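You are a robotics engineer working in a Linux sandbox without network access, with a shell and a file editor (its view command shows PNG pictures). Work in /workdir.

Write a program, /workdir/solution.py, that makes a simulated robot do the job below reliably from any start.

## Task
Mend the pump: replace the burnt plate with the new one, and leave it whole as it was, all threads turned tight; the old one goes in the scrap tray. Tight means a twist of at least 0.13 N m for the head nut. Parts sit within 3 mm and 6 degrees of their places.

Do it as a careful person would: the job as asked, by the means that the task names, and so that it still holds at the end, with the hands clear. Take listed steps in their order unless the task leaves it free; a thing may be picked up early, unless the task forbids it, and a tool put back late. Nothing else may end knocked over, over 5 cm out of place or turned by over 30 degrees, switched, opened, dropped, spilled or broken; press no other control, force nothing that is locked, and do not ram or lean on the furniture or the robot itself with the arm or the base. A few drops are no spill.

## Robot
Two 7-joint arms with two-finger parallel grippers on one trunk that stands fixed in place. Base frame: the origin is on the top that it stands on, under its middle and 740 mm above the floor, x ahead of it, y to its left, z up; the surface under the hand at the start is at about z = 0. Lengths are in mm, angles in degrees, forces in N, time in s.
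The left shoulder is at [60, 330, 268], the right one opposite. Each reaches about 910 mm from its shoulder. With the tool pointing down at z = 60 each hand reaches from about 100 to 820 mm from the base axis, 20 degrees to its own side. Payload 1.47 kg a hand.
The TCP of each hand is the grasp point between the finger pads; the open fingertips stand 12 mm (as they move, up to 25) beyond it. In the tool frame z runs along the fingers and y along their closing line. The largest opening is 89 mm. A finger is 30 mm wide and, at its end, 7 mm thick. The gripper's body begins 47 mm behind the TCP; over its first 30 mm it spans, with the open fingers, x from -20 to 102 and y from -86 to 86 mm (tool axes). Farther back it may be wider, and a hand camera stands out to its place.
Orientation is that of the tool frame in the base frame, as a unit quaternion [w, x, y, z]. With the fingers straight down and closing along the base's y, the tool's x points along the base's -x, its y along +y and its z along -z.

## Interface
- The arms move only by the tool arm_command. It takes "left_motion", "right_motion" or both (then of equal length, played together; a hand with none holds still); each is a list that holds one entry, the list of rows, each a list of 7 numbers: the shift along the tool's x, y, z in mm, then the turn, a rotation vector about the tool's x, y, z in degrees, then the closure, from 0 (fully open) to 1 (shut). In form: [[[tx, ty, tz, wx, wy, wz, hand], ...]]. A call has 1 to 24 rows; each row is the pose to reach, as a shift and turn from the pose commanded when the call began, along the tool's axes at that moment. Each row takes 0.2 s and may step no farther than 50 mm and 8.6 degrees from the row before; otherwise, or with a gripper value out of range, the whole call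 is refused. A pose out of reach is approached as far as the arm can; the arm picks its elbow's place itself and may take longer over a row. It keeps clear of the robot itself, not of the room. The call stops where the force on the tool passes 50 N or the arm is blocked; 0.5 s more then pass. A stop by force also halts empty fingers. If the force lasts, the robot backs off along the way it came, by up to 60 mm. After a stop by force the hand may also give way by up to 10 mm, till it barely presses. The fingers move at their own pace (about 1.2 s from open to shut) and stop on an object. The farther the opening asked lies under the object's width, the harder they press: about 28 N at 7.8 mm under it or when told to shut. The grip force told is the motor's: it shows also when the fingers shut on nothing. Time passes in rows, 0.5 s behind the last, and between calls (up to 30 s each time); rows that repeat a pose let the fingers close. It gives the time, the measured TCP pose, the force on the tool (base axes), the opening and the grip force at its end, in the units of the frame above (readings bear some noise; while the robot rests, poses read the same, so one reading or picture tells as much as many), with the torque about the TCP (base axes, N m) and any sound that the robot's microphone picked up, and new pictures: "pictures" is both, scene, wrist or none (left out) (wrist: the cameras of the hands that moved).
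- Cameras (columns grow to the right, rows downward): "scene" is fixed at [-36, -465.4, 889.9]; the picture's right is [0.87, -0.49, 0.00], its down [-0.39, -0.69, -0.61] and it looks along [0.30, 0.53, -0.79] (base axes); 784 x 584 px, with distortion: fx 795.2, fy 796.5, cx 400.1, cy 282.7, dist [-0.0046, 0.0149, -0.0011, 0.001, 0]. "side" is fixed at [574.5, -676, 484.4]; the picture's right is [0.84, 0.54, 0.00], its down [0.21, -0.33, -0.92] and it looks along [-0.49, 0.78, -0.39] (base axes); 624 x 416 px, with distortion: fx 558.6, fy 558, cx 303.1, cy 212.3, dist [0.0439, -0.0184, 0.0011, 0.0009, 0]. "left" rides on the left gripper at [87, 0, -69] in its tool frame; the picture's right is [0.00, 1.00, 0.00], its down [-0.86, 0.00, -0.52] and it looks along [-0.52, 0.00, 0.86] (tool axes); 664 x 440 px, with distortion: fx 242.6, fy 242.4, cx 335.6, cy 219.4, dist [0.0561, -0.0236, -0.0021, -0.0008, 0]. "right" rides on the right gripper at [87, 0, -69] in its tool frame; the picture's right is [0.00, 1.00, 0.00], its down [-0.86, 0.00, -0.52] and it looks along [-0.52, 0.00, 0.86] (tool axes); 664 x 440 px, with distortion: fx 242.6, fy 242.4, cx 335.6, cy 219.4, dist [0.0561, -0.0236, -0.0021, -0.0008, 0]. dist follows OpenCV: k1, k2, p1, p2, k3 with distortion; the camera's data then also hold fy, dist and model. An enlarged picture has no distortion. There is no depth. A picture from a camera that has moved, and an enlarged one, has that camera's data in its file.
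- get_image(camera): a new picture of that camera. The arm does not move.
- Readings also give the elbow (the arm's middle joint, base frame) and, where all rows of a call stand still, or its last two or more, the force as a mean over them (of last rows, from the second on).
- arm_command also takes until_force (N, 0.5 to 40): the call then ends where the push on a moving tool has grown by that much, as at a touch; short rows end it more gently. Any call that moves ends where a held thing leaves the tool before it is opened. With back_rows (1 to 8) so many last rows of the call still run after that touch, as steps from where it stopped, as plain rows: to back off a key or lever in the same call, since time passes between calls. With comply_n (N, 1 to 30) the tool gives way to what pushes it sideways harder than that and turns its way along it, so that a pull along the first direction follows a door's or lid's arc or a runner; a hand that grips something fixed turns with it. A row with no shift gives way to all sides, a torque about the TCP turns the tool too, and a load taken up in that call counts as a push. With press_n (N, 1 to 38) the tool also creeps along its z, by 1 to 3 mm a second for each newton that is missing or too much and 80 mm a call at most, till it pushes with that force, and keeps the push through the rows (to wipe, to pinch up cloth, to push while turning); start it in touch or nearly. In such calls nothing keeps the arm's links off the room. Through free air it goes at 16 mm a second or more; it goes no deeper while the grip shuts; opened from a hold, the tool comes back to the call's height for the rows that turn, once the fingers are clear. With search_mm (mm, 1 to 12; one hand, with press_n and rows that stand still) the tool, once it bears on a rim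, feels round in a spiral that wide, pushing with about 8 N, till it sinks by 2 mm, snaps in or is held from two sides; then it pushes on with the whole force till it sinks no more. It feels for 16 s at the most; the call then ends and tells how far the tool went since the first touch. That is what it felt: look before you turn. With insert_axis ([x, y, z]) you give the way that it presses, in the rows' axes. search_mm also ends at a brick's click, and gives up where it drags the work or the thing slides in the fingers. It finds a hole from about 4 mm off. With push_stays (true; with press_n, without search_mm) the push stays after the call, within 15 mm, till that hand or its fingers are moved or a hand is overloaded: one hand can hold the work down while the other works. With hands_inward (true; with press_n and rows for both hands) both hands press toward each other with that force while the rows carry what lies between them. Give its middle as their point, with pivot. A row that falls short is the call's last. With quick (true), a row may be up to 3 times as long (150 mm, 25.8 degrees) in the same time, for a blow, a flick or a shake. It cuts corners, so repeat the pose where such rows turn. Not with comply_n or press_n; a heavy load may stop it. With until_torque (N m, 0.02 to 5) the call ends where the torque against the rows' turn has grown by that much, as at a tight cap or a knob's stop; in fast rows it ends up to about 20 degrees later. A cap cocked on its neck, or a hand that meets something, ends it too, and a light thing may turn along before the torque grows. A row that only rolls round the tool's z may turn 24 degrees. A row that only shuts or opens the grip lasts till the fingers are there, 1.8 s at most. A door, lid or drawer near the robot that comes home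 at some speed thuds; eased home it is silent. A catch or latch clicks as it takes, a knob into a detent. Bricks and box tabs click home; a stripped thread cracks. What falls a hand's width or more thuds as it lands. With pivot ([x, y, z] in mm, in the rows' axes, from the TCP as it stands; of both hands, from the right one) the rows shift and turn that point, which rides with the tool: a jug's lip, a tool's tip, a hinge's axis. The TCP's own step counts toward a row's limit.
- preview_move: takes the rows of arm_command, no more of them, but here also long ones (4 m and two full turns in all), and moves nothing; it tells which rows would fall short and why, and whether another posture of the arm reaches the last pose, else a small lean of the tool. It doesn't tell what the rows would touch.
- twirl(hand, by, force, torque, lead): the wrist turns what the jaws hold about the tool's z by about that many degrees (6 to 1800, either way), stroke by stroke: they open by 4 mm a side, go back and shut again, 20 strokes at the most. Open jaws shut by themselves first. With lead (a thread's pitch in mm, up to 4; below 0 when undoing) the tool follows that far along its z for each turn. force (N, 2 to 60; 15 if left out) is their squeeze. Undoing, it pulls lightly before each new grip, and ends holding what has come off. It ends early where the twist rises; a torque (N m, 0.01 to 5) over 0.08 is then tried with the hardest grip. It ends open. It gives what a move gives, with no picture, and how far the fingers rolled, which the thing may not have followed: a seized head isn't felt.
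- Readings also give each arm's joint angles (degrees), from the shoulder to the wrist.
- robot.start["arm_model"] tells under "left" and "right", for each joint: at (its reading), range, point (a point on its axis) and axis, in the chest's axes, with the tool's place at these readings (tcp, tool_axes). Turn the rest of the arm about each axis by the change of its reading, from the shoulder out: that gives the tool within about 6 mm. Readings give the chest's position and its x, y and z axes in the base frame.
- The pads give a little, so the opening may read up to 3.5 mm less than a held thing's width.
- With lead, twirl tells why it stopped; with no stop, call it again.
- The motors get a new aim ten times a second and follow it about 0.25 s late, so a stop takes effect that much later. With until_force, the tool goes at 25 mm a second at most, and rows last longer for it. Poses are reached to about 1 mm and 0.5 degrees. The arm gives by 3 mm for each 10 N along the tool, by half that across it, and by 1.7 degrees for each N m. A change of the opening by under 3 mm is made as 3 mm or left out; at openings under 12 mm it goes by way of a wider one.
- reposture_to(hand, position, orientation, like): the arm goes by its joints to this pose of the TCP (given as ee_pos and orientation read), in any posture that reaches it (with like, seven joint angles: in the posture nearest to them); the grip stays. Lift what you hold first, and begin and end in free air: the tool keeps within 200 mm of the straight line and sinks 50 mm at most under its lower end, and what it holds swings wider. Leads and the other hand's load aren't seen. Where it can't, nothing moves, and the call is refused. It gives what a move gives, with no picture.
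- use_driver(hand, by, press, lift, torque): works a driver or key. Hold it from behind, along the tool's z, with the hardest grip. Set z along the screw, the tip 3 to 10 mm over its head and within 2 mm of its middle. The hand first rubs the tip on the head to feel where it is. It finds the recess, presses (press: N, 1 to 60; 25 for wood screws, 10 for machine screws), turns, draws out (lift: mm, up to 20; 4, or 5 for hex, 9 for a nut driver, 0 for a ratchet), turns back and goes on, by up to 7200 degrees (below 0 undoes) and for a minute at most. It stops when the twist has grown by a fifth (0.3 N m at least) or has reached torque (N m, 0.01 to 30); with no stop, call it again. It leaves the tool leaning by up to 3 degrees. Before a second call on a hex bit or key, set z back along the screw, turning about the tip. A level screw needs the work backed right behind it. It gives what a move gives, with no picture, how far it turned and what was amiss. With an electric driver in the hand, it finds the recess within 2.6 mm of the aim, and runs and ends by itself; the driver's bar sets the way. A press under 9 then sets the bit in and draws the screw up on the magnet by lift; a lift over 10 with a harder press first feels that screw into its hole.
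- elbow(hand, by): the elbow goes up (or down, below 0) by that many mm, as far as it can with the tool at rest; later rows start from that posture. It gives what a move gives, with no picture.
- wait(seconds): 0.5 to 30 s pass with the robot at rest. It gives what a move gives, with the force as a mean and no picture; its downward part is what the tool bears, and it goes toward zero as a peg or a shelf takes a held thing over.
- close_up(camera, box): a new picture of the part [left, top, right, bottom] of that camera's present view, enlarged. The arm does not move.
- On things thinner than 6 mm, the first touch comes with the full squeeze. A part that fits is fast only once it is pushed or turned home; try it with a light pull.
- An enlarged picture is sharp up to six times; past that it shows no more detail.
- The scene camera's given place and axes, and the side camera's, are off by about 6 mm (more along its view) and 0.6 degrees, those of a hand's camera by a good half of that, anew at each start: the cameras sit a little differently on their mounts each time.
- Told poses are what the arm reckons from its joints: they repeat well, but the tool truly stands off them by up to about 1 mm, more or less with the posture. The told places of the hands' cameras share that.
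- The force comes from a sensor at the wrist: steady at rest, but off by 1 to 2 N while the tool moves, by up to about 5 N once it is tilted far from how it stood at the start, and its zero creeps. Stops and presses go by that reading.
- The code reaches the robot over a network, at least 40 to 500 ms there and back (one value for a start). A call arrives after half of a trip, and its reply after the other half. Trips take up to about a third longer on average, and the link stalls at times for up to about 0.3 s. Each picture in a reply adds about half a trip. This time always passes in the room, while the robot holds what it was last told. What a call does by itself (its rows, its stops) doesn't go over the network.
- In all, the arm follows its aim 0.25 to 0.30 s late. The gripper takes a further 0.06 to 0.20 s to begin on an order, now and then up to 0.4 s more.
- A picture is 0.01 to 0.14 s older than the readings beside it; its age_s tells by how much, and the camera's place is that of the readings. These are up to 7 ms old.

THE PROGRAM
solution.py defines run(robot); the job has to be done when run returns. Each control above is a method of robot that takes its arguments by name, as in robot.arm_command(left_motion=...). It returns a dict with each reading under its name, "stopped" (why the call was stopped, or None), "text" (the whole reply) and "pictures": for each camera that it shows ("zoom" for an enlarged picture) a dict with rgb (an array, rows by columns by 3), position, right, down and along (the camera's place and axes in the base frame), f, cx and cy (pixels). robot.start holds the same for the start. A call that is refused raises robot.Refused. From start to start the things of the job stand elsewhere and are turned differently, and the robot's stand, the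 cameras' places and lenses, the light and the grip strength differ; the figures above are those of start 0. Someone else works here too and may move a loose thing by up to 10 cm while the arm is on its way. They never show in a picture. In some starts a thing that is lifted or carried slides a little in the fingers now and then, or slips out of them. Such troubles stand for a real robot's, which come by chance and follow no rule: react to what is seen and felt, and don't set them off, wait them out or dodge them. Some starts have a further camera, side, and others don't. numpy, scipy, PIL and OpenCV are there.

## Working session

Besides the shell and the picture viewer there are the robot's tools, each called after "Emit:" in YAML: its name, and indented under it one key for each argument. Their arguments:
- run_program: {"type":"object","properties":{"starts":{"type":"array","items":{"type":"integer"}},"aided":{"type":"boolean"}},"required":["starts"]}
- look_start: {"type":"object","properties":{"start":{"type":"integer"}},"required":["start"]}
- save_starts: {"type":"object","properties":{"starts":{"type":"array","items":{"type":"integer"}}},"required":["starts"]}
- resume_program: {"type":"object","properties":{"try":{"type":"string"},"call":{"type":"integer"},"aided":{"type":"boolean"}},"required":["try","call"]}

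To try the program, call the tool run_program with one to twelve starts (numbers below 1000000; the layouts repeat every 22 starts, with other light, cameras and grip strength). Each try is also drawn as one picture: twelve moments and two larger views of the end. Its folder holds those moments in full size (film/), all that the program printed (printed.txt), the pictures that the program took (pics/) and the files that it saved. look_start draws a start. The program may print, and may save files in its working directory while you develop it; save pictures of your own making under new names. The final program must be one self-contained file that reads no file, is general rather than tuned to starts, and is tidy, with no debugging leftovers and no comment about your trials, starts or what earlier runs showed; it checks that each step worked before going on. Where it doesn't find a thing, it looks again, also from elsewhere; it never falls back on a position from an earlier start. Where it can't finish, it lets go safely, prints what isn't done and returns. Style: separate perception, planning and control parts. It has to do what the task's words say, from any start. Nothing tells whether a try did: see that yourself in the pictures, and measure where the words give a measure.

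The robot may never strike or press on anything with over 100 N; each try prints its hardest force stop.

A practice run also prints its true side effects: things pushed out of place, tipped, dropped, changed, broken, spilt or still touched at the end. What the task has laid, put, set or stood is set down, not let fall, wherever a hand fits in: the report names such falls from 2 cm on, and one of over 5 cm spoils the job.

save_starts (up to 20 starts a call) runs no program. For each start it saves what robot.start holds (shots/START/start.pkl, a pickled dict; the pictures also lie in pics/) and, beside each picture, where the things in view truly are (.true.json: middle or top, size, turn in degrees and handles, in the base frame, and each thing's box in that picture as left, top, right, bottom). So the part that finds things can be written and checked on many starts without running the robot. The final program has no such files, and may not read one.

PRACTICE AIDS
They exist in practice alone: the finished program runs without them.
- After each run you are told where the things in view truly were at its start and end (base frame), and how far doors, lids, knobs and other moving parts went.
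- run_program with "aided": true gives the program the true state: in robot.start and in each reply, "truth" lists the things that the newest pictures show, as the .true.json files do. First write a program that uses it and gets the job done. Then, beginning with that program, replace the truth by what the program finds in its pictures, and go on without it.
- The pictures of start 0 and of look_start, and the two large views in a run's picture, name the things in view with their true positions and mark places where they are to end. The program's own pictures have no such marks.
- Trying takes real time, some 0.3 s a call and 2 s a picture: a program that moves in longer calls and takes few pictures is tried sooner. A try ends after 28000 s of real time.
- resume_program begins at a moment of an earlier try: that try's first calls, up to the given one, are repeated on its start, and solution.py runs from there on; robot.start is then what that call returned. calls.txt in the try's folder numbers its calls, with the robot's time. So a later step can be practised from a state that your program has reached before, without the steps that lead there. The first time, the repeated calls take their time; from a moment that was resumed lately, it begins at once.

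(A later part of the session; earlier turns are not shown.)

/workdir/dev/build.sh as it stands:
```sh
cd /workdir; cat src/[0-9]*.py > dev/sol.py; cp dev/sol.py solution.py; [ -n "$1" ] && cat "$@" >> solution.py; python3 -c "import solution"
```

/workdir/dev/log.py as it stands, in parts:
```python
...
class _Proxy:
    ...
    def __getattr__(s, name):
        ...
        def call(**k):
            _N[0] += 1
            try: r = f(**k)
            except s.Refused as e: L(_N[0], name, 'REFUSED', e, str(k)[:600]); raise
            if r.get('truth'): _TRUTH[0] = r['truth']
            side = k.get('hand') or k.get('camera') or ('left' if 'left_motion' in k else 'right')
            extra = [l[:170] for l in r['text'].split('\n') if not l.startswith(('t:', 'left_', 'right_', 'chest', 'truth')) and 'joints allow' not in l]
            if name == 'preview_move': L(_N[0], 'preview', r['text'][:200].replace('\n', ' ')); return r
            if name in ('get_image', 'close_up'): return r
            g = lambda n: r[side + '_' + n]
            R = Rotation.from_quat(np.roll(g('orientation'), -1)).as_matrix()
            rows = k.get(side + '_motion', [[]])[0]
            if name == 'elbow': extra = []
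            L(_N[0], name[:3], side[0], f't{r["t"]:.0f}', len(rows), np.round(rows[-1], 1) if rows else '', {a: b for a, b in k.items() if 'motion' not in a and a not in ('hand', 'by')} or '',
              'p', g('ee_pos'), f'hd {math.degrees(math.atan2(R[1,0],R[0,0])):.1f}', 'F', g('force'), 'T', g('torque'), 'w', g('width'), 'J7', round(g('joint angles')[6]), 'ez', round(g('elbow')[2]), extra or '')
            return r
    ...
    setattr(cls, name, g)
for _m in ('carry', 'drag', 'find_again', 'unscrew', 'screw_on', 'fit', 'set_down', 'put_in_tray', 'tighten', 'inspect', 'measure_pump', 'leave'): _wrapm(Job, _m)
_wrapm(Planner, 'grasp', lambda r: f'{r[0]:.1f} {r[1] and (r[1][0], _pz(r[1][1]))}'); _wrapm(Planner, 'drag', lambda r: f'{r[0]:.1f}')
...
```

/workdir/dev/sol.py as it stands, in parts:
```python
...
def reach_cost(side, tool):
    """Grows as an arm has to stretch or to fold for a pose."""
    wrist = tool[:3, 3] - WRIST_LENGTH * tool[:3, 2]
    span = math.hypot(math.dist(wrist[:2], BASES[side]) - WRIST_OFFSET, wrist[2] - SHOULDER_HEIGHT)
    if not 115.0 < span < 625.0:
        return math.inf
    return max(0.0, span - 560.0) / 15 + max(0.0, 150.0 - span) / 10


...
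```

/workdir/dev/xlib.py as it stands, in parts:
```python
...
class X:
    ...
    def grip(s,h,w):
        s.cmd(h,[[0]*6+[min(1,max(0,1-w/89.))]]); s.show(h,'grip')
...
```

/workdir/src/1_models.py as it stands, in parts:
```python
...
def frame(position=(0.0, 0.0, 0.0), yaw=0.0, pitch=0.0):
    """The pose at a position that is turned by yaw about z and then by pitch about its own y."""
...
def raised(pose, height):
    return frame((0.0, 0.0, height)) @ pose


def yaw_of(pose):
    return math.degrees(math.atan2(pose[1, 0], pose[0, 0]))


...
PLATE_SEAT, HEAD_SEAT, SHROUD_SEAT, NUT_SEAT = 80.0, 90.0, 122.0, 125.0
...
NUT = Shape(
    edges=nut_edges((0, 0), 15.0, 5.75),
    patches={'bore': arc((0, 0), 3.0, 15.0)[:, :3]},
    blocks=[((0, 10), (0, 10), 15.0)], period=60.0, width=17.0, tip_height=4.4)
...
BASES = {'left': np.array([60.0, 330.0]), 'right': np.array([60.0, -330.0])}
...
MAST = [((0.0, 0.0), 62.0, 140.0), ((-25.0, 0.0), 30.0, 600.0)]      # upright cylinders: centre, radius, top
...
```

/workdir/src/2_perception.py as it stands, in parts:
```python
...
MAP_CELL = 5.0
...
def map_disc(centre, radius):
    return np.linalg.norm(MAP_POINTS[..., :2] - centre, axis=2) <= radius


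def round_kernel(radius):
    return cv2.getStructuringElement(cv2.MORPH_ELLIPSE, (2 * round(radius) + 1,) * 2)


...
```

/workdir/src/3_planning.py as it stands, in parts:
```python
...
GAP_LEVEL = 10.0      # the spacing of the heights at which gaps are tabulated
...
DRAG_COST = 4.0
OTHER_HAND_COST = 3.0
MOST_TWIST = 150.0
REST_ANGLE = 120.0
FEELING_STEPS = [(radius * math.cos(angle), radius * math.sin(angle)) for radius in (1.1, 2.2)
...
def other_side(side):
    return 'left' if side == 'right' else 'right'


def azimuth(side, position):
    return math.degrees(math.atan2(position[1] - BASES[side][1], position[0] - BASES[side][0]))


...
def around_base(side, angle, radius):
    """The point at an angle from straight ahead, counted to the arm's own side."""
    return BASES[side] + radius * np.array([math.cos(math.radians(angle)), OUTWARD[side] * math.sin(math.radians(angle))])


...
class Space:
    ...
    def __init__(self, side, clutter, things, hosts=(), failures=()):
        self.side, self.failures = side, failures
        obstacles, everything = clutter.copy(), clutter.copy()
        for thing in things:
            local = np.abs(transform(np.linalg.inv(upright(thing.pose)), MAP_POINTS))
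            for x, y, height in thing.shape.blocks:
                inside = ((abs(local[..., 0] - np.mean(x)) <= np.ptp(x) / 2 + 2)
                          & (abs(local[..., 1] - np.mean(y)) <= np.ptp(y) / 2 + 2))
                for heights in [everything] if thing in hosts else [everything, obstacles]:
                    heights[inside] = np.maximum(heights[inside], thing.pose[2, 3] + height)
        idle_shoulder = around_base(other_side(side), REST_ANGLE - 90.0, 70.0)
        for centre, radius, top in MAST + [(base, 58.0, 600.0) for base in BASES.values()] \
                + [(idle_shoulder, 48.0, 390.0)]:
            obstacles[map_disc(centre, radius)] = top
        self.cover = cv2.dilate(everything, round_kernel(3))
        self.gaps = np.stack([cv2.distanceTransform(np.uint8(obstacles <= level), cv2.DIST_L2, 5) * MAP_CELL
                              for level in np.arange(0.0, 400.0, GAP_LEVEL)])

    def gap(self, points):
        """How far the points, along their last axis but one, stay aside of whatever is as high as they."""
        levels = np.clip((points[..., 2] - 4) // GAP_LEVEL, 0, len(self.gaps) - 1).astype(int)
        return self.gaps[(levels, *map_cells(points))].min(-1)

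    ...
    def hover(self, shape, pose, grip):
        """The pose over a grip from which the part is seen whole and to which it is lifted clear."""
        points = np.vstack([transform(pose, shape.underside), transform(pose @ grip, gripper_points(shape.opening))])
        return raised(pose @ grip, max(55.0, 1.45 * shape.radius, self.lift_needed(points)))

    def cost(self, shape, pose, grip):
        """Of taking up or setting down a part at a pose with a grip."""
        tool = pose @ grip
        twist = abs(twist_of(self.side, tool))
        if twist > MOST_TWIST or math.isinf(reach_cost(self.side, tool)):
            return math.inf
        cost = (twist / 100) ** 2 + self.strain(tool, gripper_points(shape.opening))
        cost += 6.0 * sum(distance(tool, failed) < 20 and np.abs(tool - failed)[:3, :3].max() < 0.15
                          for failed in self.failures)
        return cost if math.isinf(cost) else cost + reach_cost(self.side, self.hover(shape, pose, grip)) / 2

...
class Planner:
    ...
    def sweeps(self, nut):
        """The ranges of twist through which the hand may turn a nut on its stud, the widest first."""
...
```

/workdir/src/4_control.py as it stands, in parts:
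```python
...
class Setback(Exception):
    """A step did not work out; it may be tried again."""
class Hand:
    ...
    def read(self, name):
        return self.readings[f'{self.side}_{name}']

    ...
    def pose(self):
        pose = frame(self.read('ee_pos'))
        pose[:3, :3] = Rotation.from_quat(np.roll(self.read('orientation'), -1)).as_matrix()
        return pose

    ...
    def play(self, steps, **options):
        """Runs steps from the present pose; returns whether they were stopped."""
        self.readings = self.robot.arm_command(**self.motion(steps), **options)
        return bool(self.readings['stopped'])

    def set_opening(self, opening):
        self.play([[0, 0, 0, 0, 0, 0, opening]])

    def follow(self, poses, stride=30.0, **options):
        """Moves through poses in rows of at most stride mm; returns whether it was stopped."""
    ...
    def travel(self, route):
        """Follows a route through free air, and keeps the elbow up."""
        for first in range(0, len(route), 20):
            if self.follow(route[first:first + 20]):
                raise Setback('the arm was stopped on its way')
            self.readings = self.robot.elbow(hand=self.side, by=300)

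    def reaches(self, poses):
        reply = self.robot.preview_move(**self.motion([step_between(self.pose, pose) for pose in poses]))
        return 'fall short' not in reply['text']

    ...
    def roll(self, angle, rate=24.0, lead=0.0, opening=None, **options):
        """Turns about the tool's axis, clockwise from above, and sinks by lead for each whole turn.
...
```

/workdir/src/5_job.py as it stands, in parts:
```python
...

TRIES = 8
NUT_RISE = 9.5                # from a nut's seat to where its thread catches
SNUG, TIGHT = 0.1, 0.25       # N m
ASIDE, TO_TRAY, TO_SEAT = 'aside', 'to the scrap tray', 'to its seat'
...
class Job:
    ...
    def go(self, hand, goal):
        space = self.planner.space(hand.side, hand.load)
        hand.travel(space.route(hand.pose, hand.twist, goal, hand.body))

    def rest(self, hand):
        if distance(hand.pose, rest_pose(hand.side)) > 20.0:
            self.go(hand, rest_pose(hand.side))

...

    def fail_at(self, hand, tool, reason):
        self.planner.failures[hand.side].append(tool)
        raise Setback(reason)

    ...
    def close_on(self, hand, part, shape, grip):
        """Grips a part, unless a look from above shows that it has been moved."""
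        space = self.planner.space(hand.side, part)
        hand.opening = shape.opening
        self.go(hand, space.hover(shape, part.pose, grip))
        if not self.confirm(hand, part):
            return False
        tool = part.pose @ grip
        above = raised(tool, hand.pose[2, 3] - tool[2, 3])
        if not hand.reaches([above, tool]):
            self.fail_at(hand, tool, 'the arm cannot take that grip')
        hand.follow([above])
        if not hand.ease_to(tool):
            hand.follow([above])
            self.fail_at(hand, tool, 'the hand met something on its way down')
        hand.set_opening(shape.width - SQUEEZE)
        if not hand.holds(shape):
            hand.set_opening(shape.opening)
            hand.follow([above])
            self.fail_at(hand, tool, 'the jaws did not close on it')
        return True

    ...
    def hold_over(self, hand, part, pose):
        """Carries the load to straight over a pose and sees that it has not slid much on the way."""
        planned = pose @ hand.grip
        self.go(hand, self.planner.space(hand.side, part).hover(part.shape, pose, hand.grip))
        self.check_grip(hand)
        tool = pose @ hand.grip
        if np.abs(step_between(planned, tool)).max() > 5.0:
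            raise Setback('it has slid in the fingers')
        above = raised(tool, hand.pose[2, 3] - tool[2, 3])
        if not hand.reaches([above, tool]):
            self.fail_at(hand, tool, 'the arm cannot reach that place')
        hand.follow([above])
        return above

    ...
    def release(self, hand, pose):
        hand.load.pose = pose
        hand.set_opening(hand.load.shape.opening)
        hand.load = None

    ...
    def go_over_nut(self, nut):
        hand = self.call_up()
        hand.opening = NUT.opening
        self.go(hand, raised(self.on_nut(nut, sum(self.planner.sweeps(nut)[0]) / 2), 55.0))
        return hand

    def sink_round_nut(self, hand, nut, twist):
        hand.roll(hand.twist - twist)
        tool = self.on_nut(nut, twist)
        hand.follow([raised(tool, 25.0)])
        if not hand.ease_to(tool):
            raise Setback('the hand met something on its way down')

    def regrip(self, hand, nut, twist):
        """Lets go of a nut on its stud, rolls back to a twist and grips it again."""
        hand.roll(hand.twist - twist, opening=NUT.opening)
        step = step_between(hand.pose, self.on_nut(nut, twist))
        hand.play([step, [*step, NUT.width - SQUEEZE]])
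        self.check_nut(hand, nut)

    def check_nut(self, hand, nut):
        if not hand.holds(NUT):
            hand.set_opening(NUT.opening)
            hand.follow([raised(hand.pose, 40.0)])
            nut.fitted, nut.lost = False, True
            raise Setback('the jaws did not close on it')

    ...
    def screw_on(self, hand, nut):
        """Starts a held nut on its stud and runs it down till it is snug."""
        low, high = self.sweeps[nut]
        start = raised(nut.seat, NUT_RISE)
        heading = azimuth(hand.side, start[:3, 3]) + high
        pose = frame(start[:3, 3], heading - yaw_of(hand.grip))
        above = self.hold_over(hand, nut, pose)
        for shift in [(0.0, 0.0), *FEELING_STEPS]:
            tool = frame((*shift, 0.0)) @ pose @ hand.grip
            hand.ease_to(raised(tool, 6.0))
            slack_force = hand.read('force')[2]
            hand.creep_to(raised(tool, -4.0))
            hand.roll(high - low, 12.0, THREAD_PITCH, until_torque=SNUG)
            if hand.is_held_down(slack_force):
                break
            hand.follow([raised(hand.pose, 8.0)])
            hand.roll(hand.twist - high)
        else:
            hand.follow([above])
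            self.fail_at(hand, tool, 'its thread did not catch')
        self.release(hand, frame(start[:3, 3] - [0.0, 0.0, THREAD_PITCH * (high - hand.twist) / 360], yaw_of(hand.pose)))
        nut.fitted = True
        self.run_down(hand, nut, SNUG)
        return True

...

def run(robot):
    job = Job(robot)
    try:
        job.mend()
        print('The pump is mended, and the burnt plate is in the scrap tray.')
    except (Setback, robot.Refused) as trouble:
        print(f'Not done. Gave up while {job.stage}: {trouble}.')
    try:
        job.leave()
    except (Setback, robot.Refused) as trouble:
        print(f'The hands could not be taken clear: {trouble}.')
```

View /workdir/view/a.png

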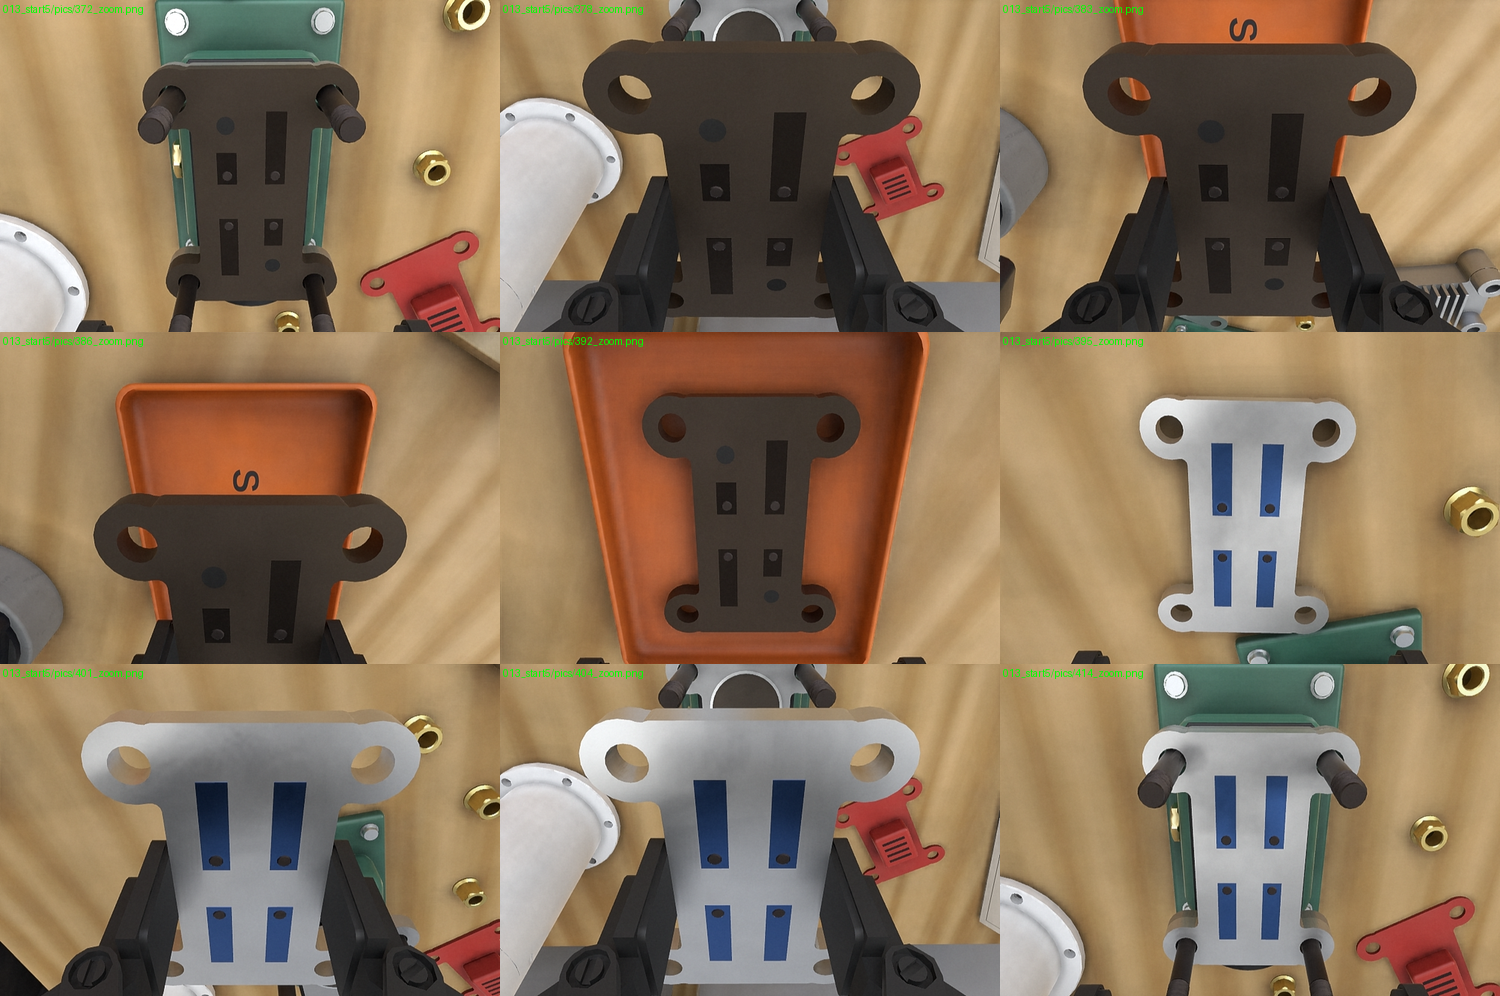

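```bash
cd /workdir && cat > dev/ed.py <<'EOF'
C='/workdir/src/4_control.py'; J='/workdir/src/5_job.py'; P='/workdir/src/3_planning.py'; M='/workdir/src/1_models.py'; V='/workdir/src/2_perception.py'
def sub(path, a, b):
    s=open(path).read(); assert s.count(a)==1, (path,s.count(a),a); open(path,'w').write(s.replace(a,b))
def between(path, a, b, new):
    """replace from the start of a up to the start of b"""
    s=open(path).read(); assert s.count(a)==1,(s.count(a),a); i=s.index(a); j=s.index(b,i+1) if b else len(s)
    open(path,'w').write(s[:i]+new+s[j:])
EOF
cd dev && python3 - <<'EOF'
from ed import *
between(P,"        idle_shoulder = around_base","    def gap(self",'''        for centre, radius, top in MAST + [(base, 58.0, 600.0) for base in BASES.values()]:
            obstacles[map_disc(centre, radius)] = top
        idle_shoulder = map_disc(around_base(other_side(side), -5.0, 38.0), 84.0)
        self.cover = cv2.dilate(everything, round_kernel(3))
        free = [(obstacles <= level) & ~(idle_shoulder & (level >= 100.0)) for level in np.arange(0, 400, GAP_LEVEL)]
        self.gaps = np.stack([cv2.distanceTransform(np.uint8(mask), cv2.DIST_L2, 5) * MAP_CELL for mask in free])

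''')
sub(P,"cost += 6.0 * sum(","cost += FAILURE_COST * sum(")
sub(P,"OTHER_HAND_COST = 3.0\n","OTHER_HAND_COST = 3.0\nFAILURE_COST = 6.0    # of a pose at which a try has gone wrong\n")
sub(J,"TRIES = 8","TRIES = 12")
sub(J,"SNUG, TIGHT = 0.1, 0.25       # N m","SNUG, TIGHT = 0.1, 0.2        # N m")
sub(J,'''    def rest(self, hand):''','''    def go_over(self, hand, part, shape, pose, grip):
        """Takes the hand to its place over a grip, provided that the arm can go on down to that grip."""
        space = self.planner.space(hand.side, part)
        route = space.route(hand.pose, hand.twist, space.hover(shape, pose, grip), hand.body)
        if not hand.reaches(route[::-4][::-1] + [pose @ grip]):
            self.fail_at(hand, pose @ grip, 'the arm cannot reach there')
        try:
            hand.travel(route)
        except Setback as setback:
            self.fail_at(hand, pose @ grip, setback)

    def rest(self, hand):''')
sub(J,'''        space = self.planner.space(hand.side, part)
        hand.opening = shape.opening
        self.go(hand, space.hover(shape, part.pose, grip))
''','''        hand.opening = shape.opening
        self.go_over(hand, part, shape, part.pose, grip)
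''')
sub(J,"        self.go(hand, self.planner.space(hand.side, part).hover(part.shape, pose, hand.grip))\n","        self.go_over(hand, part, part.shape, pose, hand.grip)\n")
sub(J,"            hand.roll(high - low, 12.0, THREAD_PITCH, until_torque=SNUG)\n","""            axis = [float(value) for value in np.linalg.inv(hand.grip)[:2, 3]] + [0.0]
            hand.roll(min(high - low, 120), 8.0, THREAD_PITCH, until_torque=SNUG, pivot=axis)
""")
between(J,"        self.release(hand, frame(start[:3, 3] - [0.0","def run(robot)",'''        self.release(hand, frame(start[:3, 3], yaw_of(hand.pose)))
        nut.pose, nut.fitted = raised(nut.pose, -THREAD_PITCH * (high - hand.twist) / 360), True
        self.run_down(hand, nut)
        self.let_go(hand, NUT)
        return True

    def run_down(self, hand, nut):
        """With open jaws round a nut on its stud: turns it on till it is snug on its seat, and keeps hold."""
        low, high = self.sweeps[nut]
        early_stops = 0
        for _ in range(math.ceil(10 * 360 / (high - low))):
            flats = yaw_of(nut.pose) - azimuth(hand.side, nut.pose[:3, 3])
            self.regrip(hand, nut, high + 10 - (high + 10 - flats) % 60)
            stopped = False
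            while not stopped and hand.twist > low + 3:
                before, near_seat = hand.twist, nut.pose[2, 3] < NUT_SEAT + 2.5
                stopped = hand.roll(min(before - low, 120 if near_seat else 240), 5.0 if near_seat else 24.0,
                                    THREAD_PITCH, until_torque=SNUG)
                height = max(NUT_SEAT, nut.pose[2, 3] - THREAD_PITCH * (before - hand.twist) / 360)
                nut.pose = frame((*nut.pose[:2, 3], height), yaw_of(hand.pose))
            if stopped and near_seat:
                return
            early_stops += stopped
            if early_stops == 3:
                break
        self.let_go(hand, NUT)
        raise Setback('it does not run down to its seat')

    def tighten(self, nut):
        """Turns a seated nut on in small steps till the wrist feels the full torque at rest."""
        hand = self.go_over_nut(nut)
        self.sink_round_nut(hand, nut, self.sweeps[nut][1])
        slack_torque = hand.read('torque')[2]
        self.run_down(hand, nut)
        torque = 0.0
        for _ in range(15):
            hand.play([[0, 0, 0, 0, 0, 1.5]] * 3)
            last, torque = torque, slack_torque - hand.read('torque')[2]
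            if torque >= TIGHT and last >= SNUG:
                break
        nut.pose = frame(nut.pose[:3, 3], yaw_of(hand.pose))
        self.let_go(hand, NUT)
        if torque < TIGHT:
            raise Setback('it does not get tight')
        print(f'The {nut.name} is tight at {torque:.2f} N m.')
        return True


''')
sub(J,'''            hand.set_opening(NUT.opening)
            hand.follow([raised(hand.pose, 40.0)])
            nut.fitted, nut.lost''','''            self.let_go(hand, NUT)
            nut.fitted, nut.lost''')
sub(J,'''            hand.set_opening(shape.opening)
            hand.follow([raised(hand.pose, 50.0)])
''','''            self.let_go(hand, shape)
''')
sub(J,'''        hand.set_opening(NUT.opening)
        raise Setback('it does not come off')''','''        self.let_go(hand, NUT)
        raise Setback('it does not come off')''')
sub(J,'''    def fail_at(self''','''    def let_go(self, hand, shape):
        """Opens the jaws round a part that needs no holding, and rises clear of it."""
        hand.set_opening(shape.opening)
        hand.follow([raised(hand.pose, 45.0)])

    def fail_at(self''')
EOF
cd /workdir && python3 - <<'EOF'
s=open('dev/log.py').read()
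s=s.replace("'truth'))","'truth', 'stops so far'))").replace("l[:170]","l[:200]").replace("'tighten', 'inspect'","'tighten', 'recover', 'inspect'")
open('dev/log.py','w').write(s)
EOF
sh dev/build.sh dev/log.py; cat dev/t9.py | head -50
```

```text
from tp import *
def world(s):
    D=f'/workdir/runs/007_start{s}/'; m,p=cal(s); T=truth(s)
    R=[lv(D+n+'.pkl',m) for n in('ov_r0','ov_r1','ov_r2','cal0','cal1','cal2')]; L=[lv(D+'ov_l0.pkl',np.zeros(6))]
    P=Planner(); P.pump=Thing('pump',PUMP,p,fitted=True)
    def fit(n,sh,pos): q=p@frame(pos); return Thing(n,sh,q,q,True)
    parts=dict(shroud=fit('shroud',SHROUD,(0,0,122)),head=fit('head',HEAD,(0,0,90)),burnt=fit('burnt',BURNT_PLATE,(0,0,80)))
    for i,st in enumerate(STUDS): parts[f'nut{i}']=fit('nut',NUT,(*st,125))
    c=T['new plate']; parts['new']=Thing('new',NEW_PLATE,frame((*c['centre'][:2],0),c['yaw']),p@frame((0,0,80)))
    c=T['scrap']; parts['tray']=Thing('tray',TRAY,frame((*c['top'][:2],0),c['yaw']))
    P.things=[P.pump]+list(parts.values()); P.clutter=clutter_heights([R,L],P.things); P.choose_main_side()
    return P,parts
def show(P,marks=()):
    sp=P.space(P.main_side); H=P.clutter.copy()
    im=cv2.resize(cv2.applyColorMap(np.uint8(H*255/300),cv2.COLORMAP_JET)[::-1,::-1],None,fx=2,fy=2,interpolation=0)
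    px=lambda q:(int((900-q[1])/2.5),int((650-q[0])/2.5))
    for t in P.things:
        for q in transform(t.pose,t.shape.underside): cv2.circle(im,px(q),1,(255,255,255),-1)
    for t,pose in marks:
        for q in transform(pose,t.shape.underside): cv2.circle(im,px(q),1,(0,255,255),-1)
    for b in BASES.values(): cv2.circle(im,px(b),23,(200,200,200),1)
    return im
def gd(side,tool): return f'{side[0]} at {tool[:3,3].round()} tw {twist_of(side,tool):.0f} pitch {pitch_of(tool):.0f}'
def sim(P,part,goalf,marks):
    for k in range(3):
        t0=time.time(); goal=goalf(); c,g=P.grasp(part,goal)
        dc,d=P.drag(part,goal) if c>DRAG_COST else (math.inf,None)
        if dc<c: print(f'  {part.name}: DRAG {c:.1f}>{dc:.1f}',gd('right',part.pose@d[0]),'by',(d[1]-part.pose)[:2,3],f'{time.time()-t0:.1f}s'); part.pose=d[1]; marks.append((part,d[1])); continue
        if g is None: print('  NO GRASP',part.name); return
        if dc<math.inf: print('   (new drag',round(dc,1),'vs',round(c,1),')')
        side,grip=g; txt=f'  {part.name}: pick {gd(side,part.pose@grip)} c={P.rater(side,part,P.site_of(part))(grip)[0]:.1f}'; part.fitted=False
        pose=goal and P.placing(side,part,grip,goal); done=pose is not None or goal is None
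        if pose is None: pose=P.parking(side,part,grip,goal); marks.append((part,pose))
        print(txt,'->',gd(side,pose@grip),'done' if done else 'RELAY',f'{time.time()-t0:.1f}s'); part.pose=pose
        if done: return
if __name__=='__main__':
  ims=[]
  for s in (0,1,2,3,6,7,10,14,18,21):
    P,parts=world(s); print(s,P.main_side,[P.sweeps(parts[f'nut{i}'])[:2] for i in range(4)]); marks=[]; new0=parts['new'].pose; gh=P.stand_ins(parts['new']); P.things+=gh
    for n in('nut0','nut1','nut2','nut3','shroud','head'): sim(P,parts[n],lambda:None,marks)
    sim(P,parts['burnt'],lambda:P.tray_site(parts['burnt'],parts['tray']),marks)
    P.things=[t for t in P.things if t not in gh]
    for n in('new','head','shroud','nut0'): sim(P,parts[n],lambda:P.seat_site(parts[n]),marks); parts[n].fitted=True
    parts['new'].pose=new0; ims.append(show(P,marks))
  cv2.imwrite('/workdir/view/a.png',np.vstack([np.hstack(ims[i:i+2]) for i in range(0,10,2)]))
```

```bash
cd /workdir/dev && sed -i 's/for s in (0,1,2,3,6,7,10,14,18,21):/for s in (0,6,18,21):/; s/^  cv2.imwrite.*$//' t9.py && timeout 550 python3 t9.py 2>&1 | grep -v -E "^  (nut|shroud|head)" | cut -c1-170
```

```text
0 right [[(-120, 120), (-90, 90)], [(-120, 120), (-90, 90)], [(-120, 120), (-90, 90)], [(-120, 120), (-90, 90)]]
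  burnt: pick r at [200. -63. 107.] tw 28 pitch 12 c=0.1 -> r at [217. 270.  31.] tw -89 pitch 12 done 0.9s
  new: DRAG 21.2>6.8 r at [ 249. -220.   28.] tw -75 pitch 6 by [106.25 -28.47] 0.5s
  new: pick r at [ 290. -249.   24.] tw 26 pitch -0 c=0.1 -> r at [200. -70. 104.] tw 28 pitch -0 done 0.4s
6 right [[(-120, 120), (-90, 90)], [(-120, 120), (-90, 90)], [(-120, 120), (-90, 90)], [(-120, 120), (-90, 90)]]
  burnt: pick r at [200. -69. 104.] tw 28 pitch -0 c=0.1 -> r at [ 81. 143.  28.] tw 82 pitch -0 done 1.0s
  NO GRASP new
18 right [[(-120, 120), (-90, 90)], [(-120, 120), (-90, 90)], [(-120, 120), (-90, 90)], [(-120, 120), (-90, 90)]]
  burnt: pick r at [200. -70. 104.] tw 28 pitch -0 c=0.1 -> r at [258. 245.  28.] tw -7 pitch -0 done 1.6s
  new: DRAG inf>14.8 r at [ 162. -246.   31.] tw -125 pitch -20 by [180.   0.] 0.5s
  new: pick r at [ 293. -213.   24.] tw -23 pitch -0 c=0.2 -> r at [200. -70. 104.] tw 28 pitch -0 done 0.4s
21 right [[(-90, 90), (-60, 60)], [(-90, 90), (-60, 60)], [(-120, 120), (-90, 90)], [(-90, 90), (-60, 60)]]
  burnt: pick r at [ 200. -220.  104.] tw 52 pitch -0 c=2.1 -> r at [251. 125.  28.] tw 43 pitch -0 done 1.8s
  new: pick r at [  84. -184.   27.] tw 147 pitch -12 c=9.4 -> r at [ 200. -213.  107.] tw -130 pitch -12 done 0.7s
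```

```bash
cd /workdir/dev && python3 - <<'EOF'
from ed import *
between(P,"        idle_shoulder = map_disc","    def gap(self",'''        self.cover = cv2.dilate(everything, round_kernel(3))
        self.gaps = np.stack([cv2.distanceTransform(np.uint8(obstacles <= level), cv2.DIST_L2, 5) * MAP_CELL
                              for level in np.arange(0.0, 400.0, GAP_LEVEL)])

''')
sub(P,'''has to stretch or to fold for a pose."""''','''has to stretch or to fold for a pose, or comes near the other arm's shoulder."""''')
sub(P,"    return max(0.0, span - 560.0) / 15 + max(0.0, 150.0 - span) / 10","""    room = math.dist(wrist[:2], around_base(other_side(side), 0.0, 38.0))
    return max(0.0, span - 560.0) / 15 + max(0.0, 150.0 - span) / 10 + max(0.0, 155.0 - room) / 4""")
EOF
cd ..; sh dev/build.sh dev/log.py; cd dev; sed -i 's/for s in (0,6,18,21):/for s in (0,6):/' t9.py;  timeout 550 python3 t9.py 2>&1 | grep -v -E "^  (nut|shroud|head)" | cut -c1-170
```

```text
0 right [[(-120, 120), (-90, 90)], [(-120, 120), (-90, 90)], [(-120, 120), (-90, 90)], [(-120, 120), (-90, 90)]]
  burnt: pick r at [200. -71. 107.] tw 28 pitch -12 c=0.1 -> r at [220. 268.  31.] tw 1 pitch -12 done 1.1s
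  new: DRAG 18.7>6.8 r at [ 249. -220.   28.] tw -75 pitch 6 by [106.25 -28.47] 0.4s
  new: pick r at [ 290. -249.   24.] tw 26 pitch -0 c=0.1 -> r at [200. -70. 104.] tw 28 pitch -0 done 0.3s
6 right [[(-120, 120), (-90, 90)], [(-120, 120), (-90, 90)], [(-120, 120), (-90, 90)], [(-120, 120), (-90, 90)]]
  burnt: pick r at [200. -69. 104.] tw 28 pitch -0 c=0.1 -> r at [ 91. 141.  28.] tw -7 pitch -0 done 1.0s
  new: pick l at [ 108. -205.   26.] tw 32 pitch -6 c=8.9 -> l at [302. 261.  26.] tw 16 pitch -6 RELAY 1.7s
  new: pick r at [290. 261.  24.] tw -69 pitch -0 c=1.0 -> r at [200. -69. 104.] tw 28 pitch -0 done 0.3s
```

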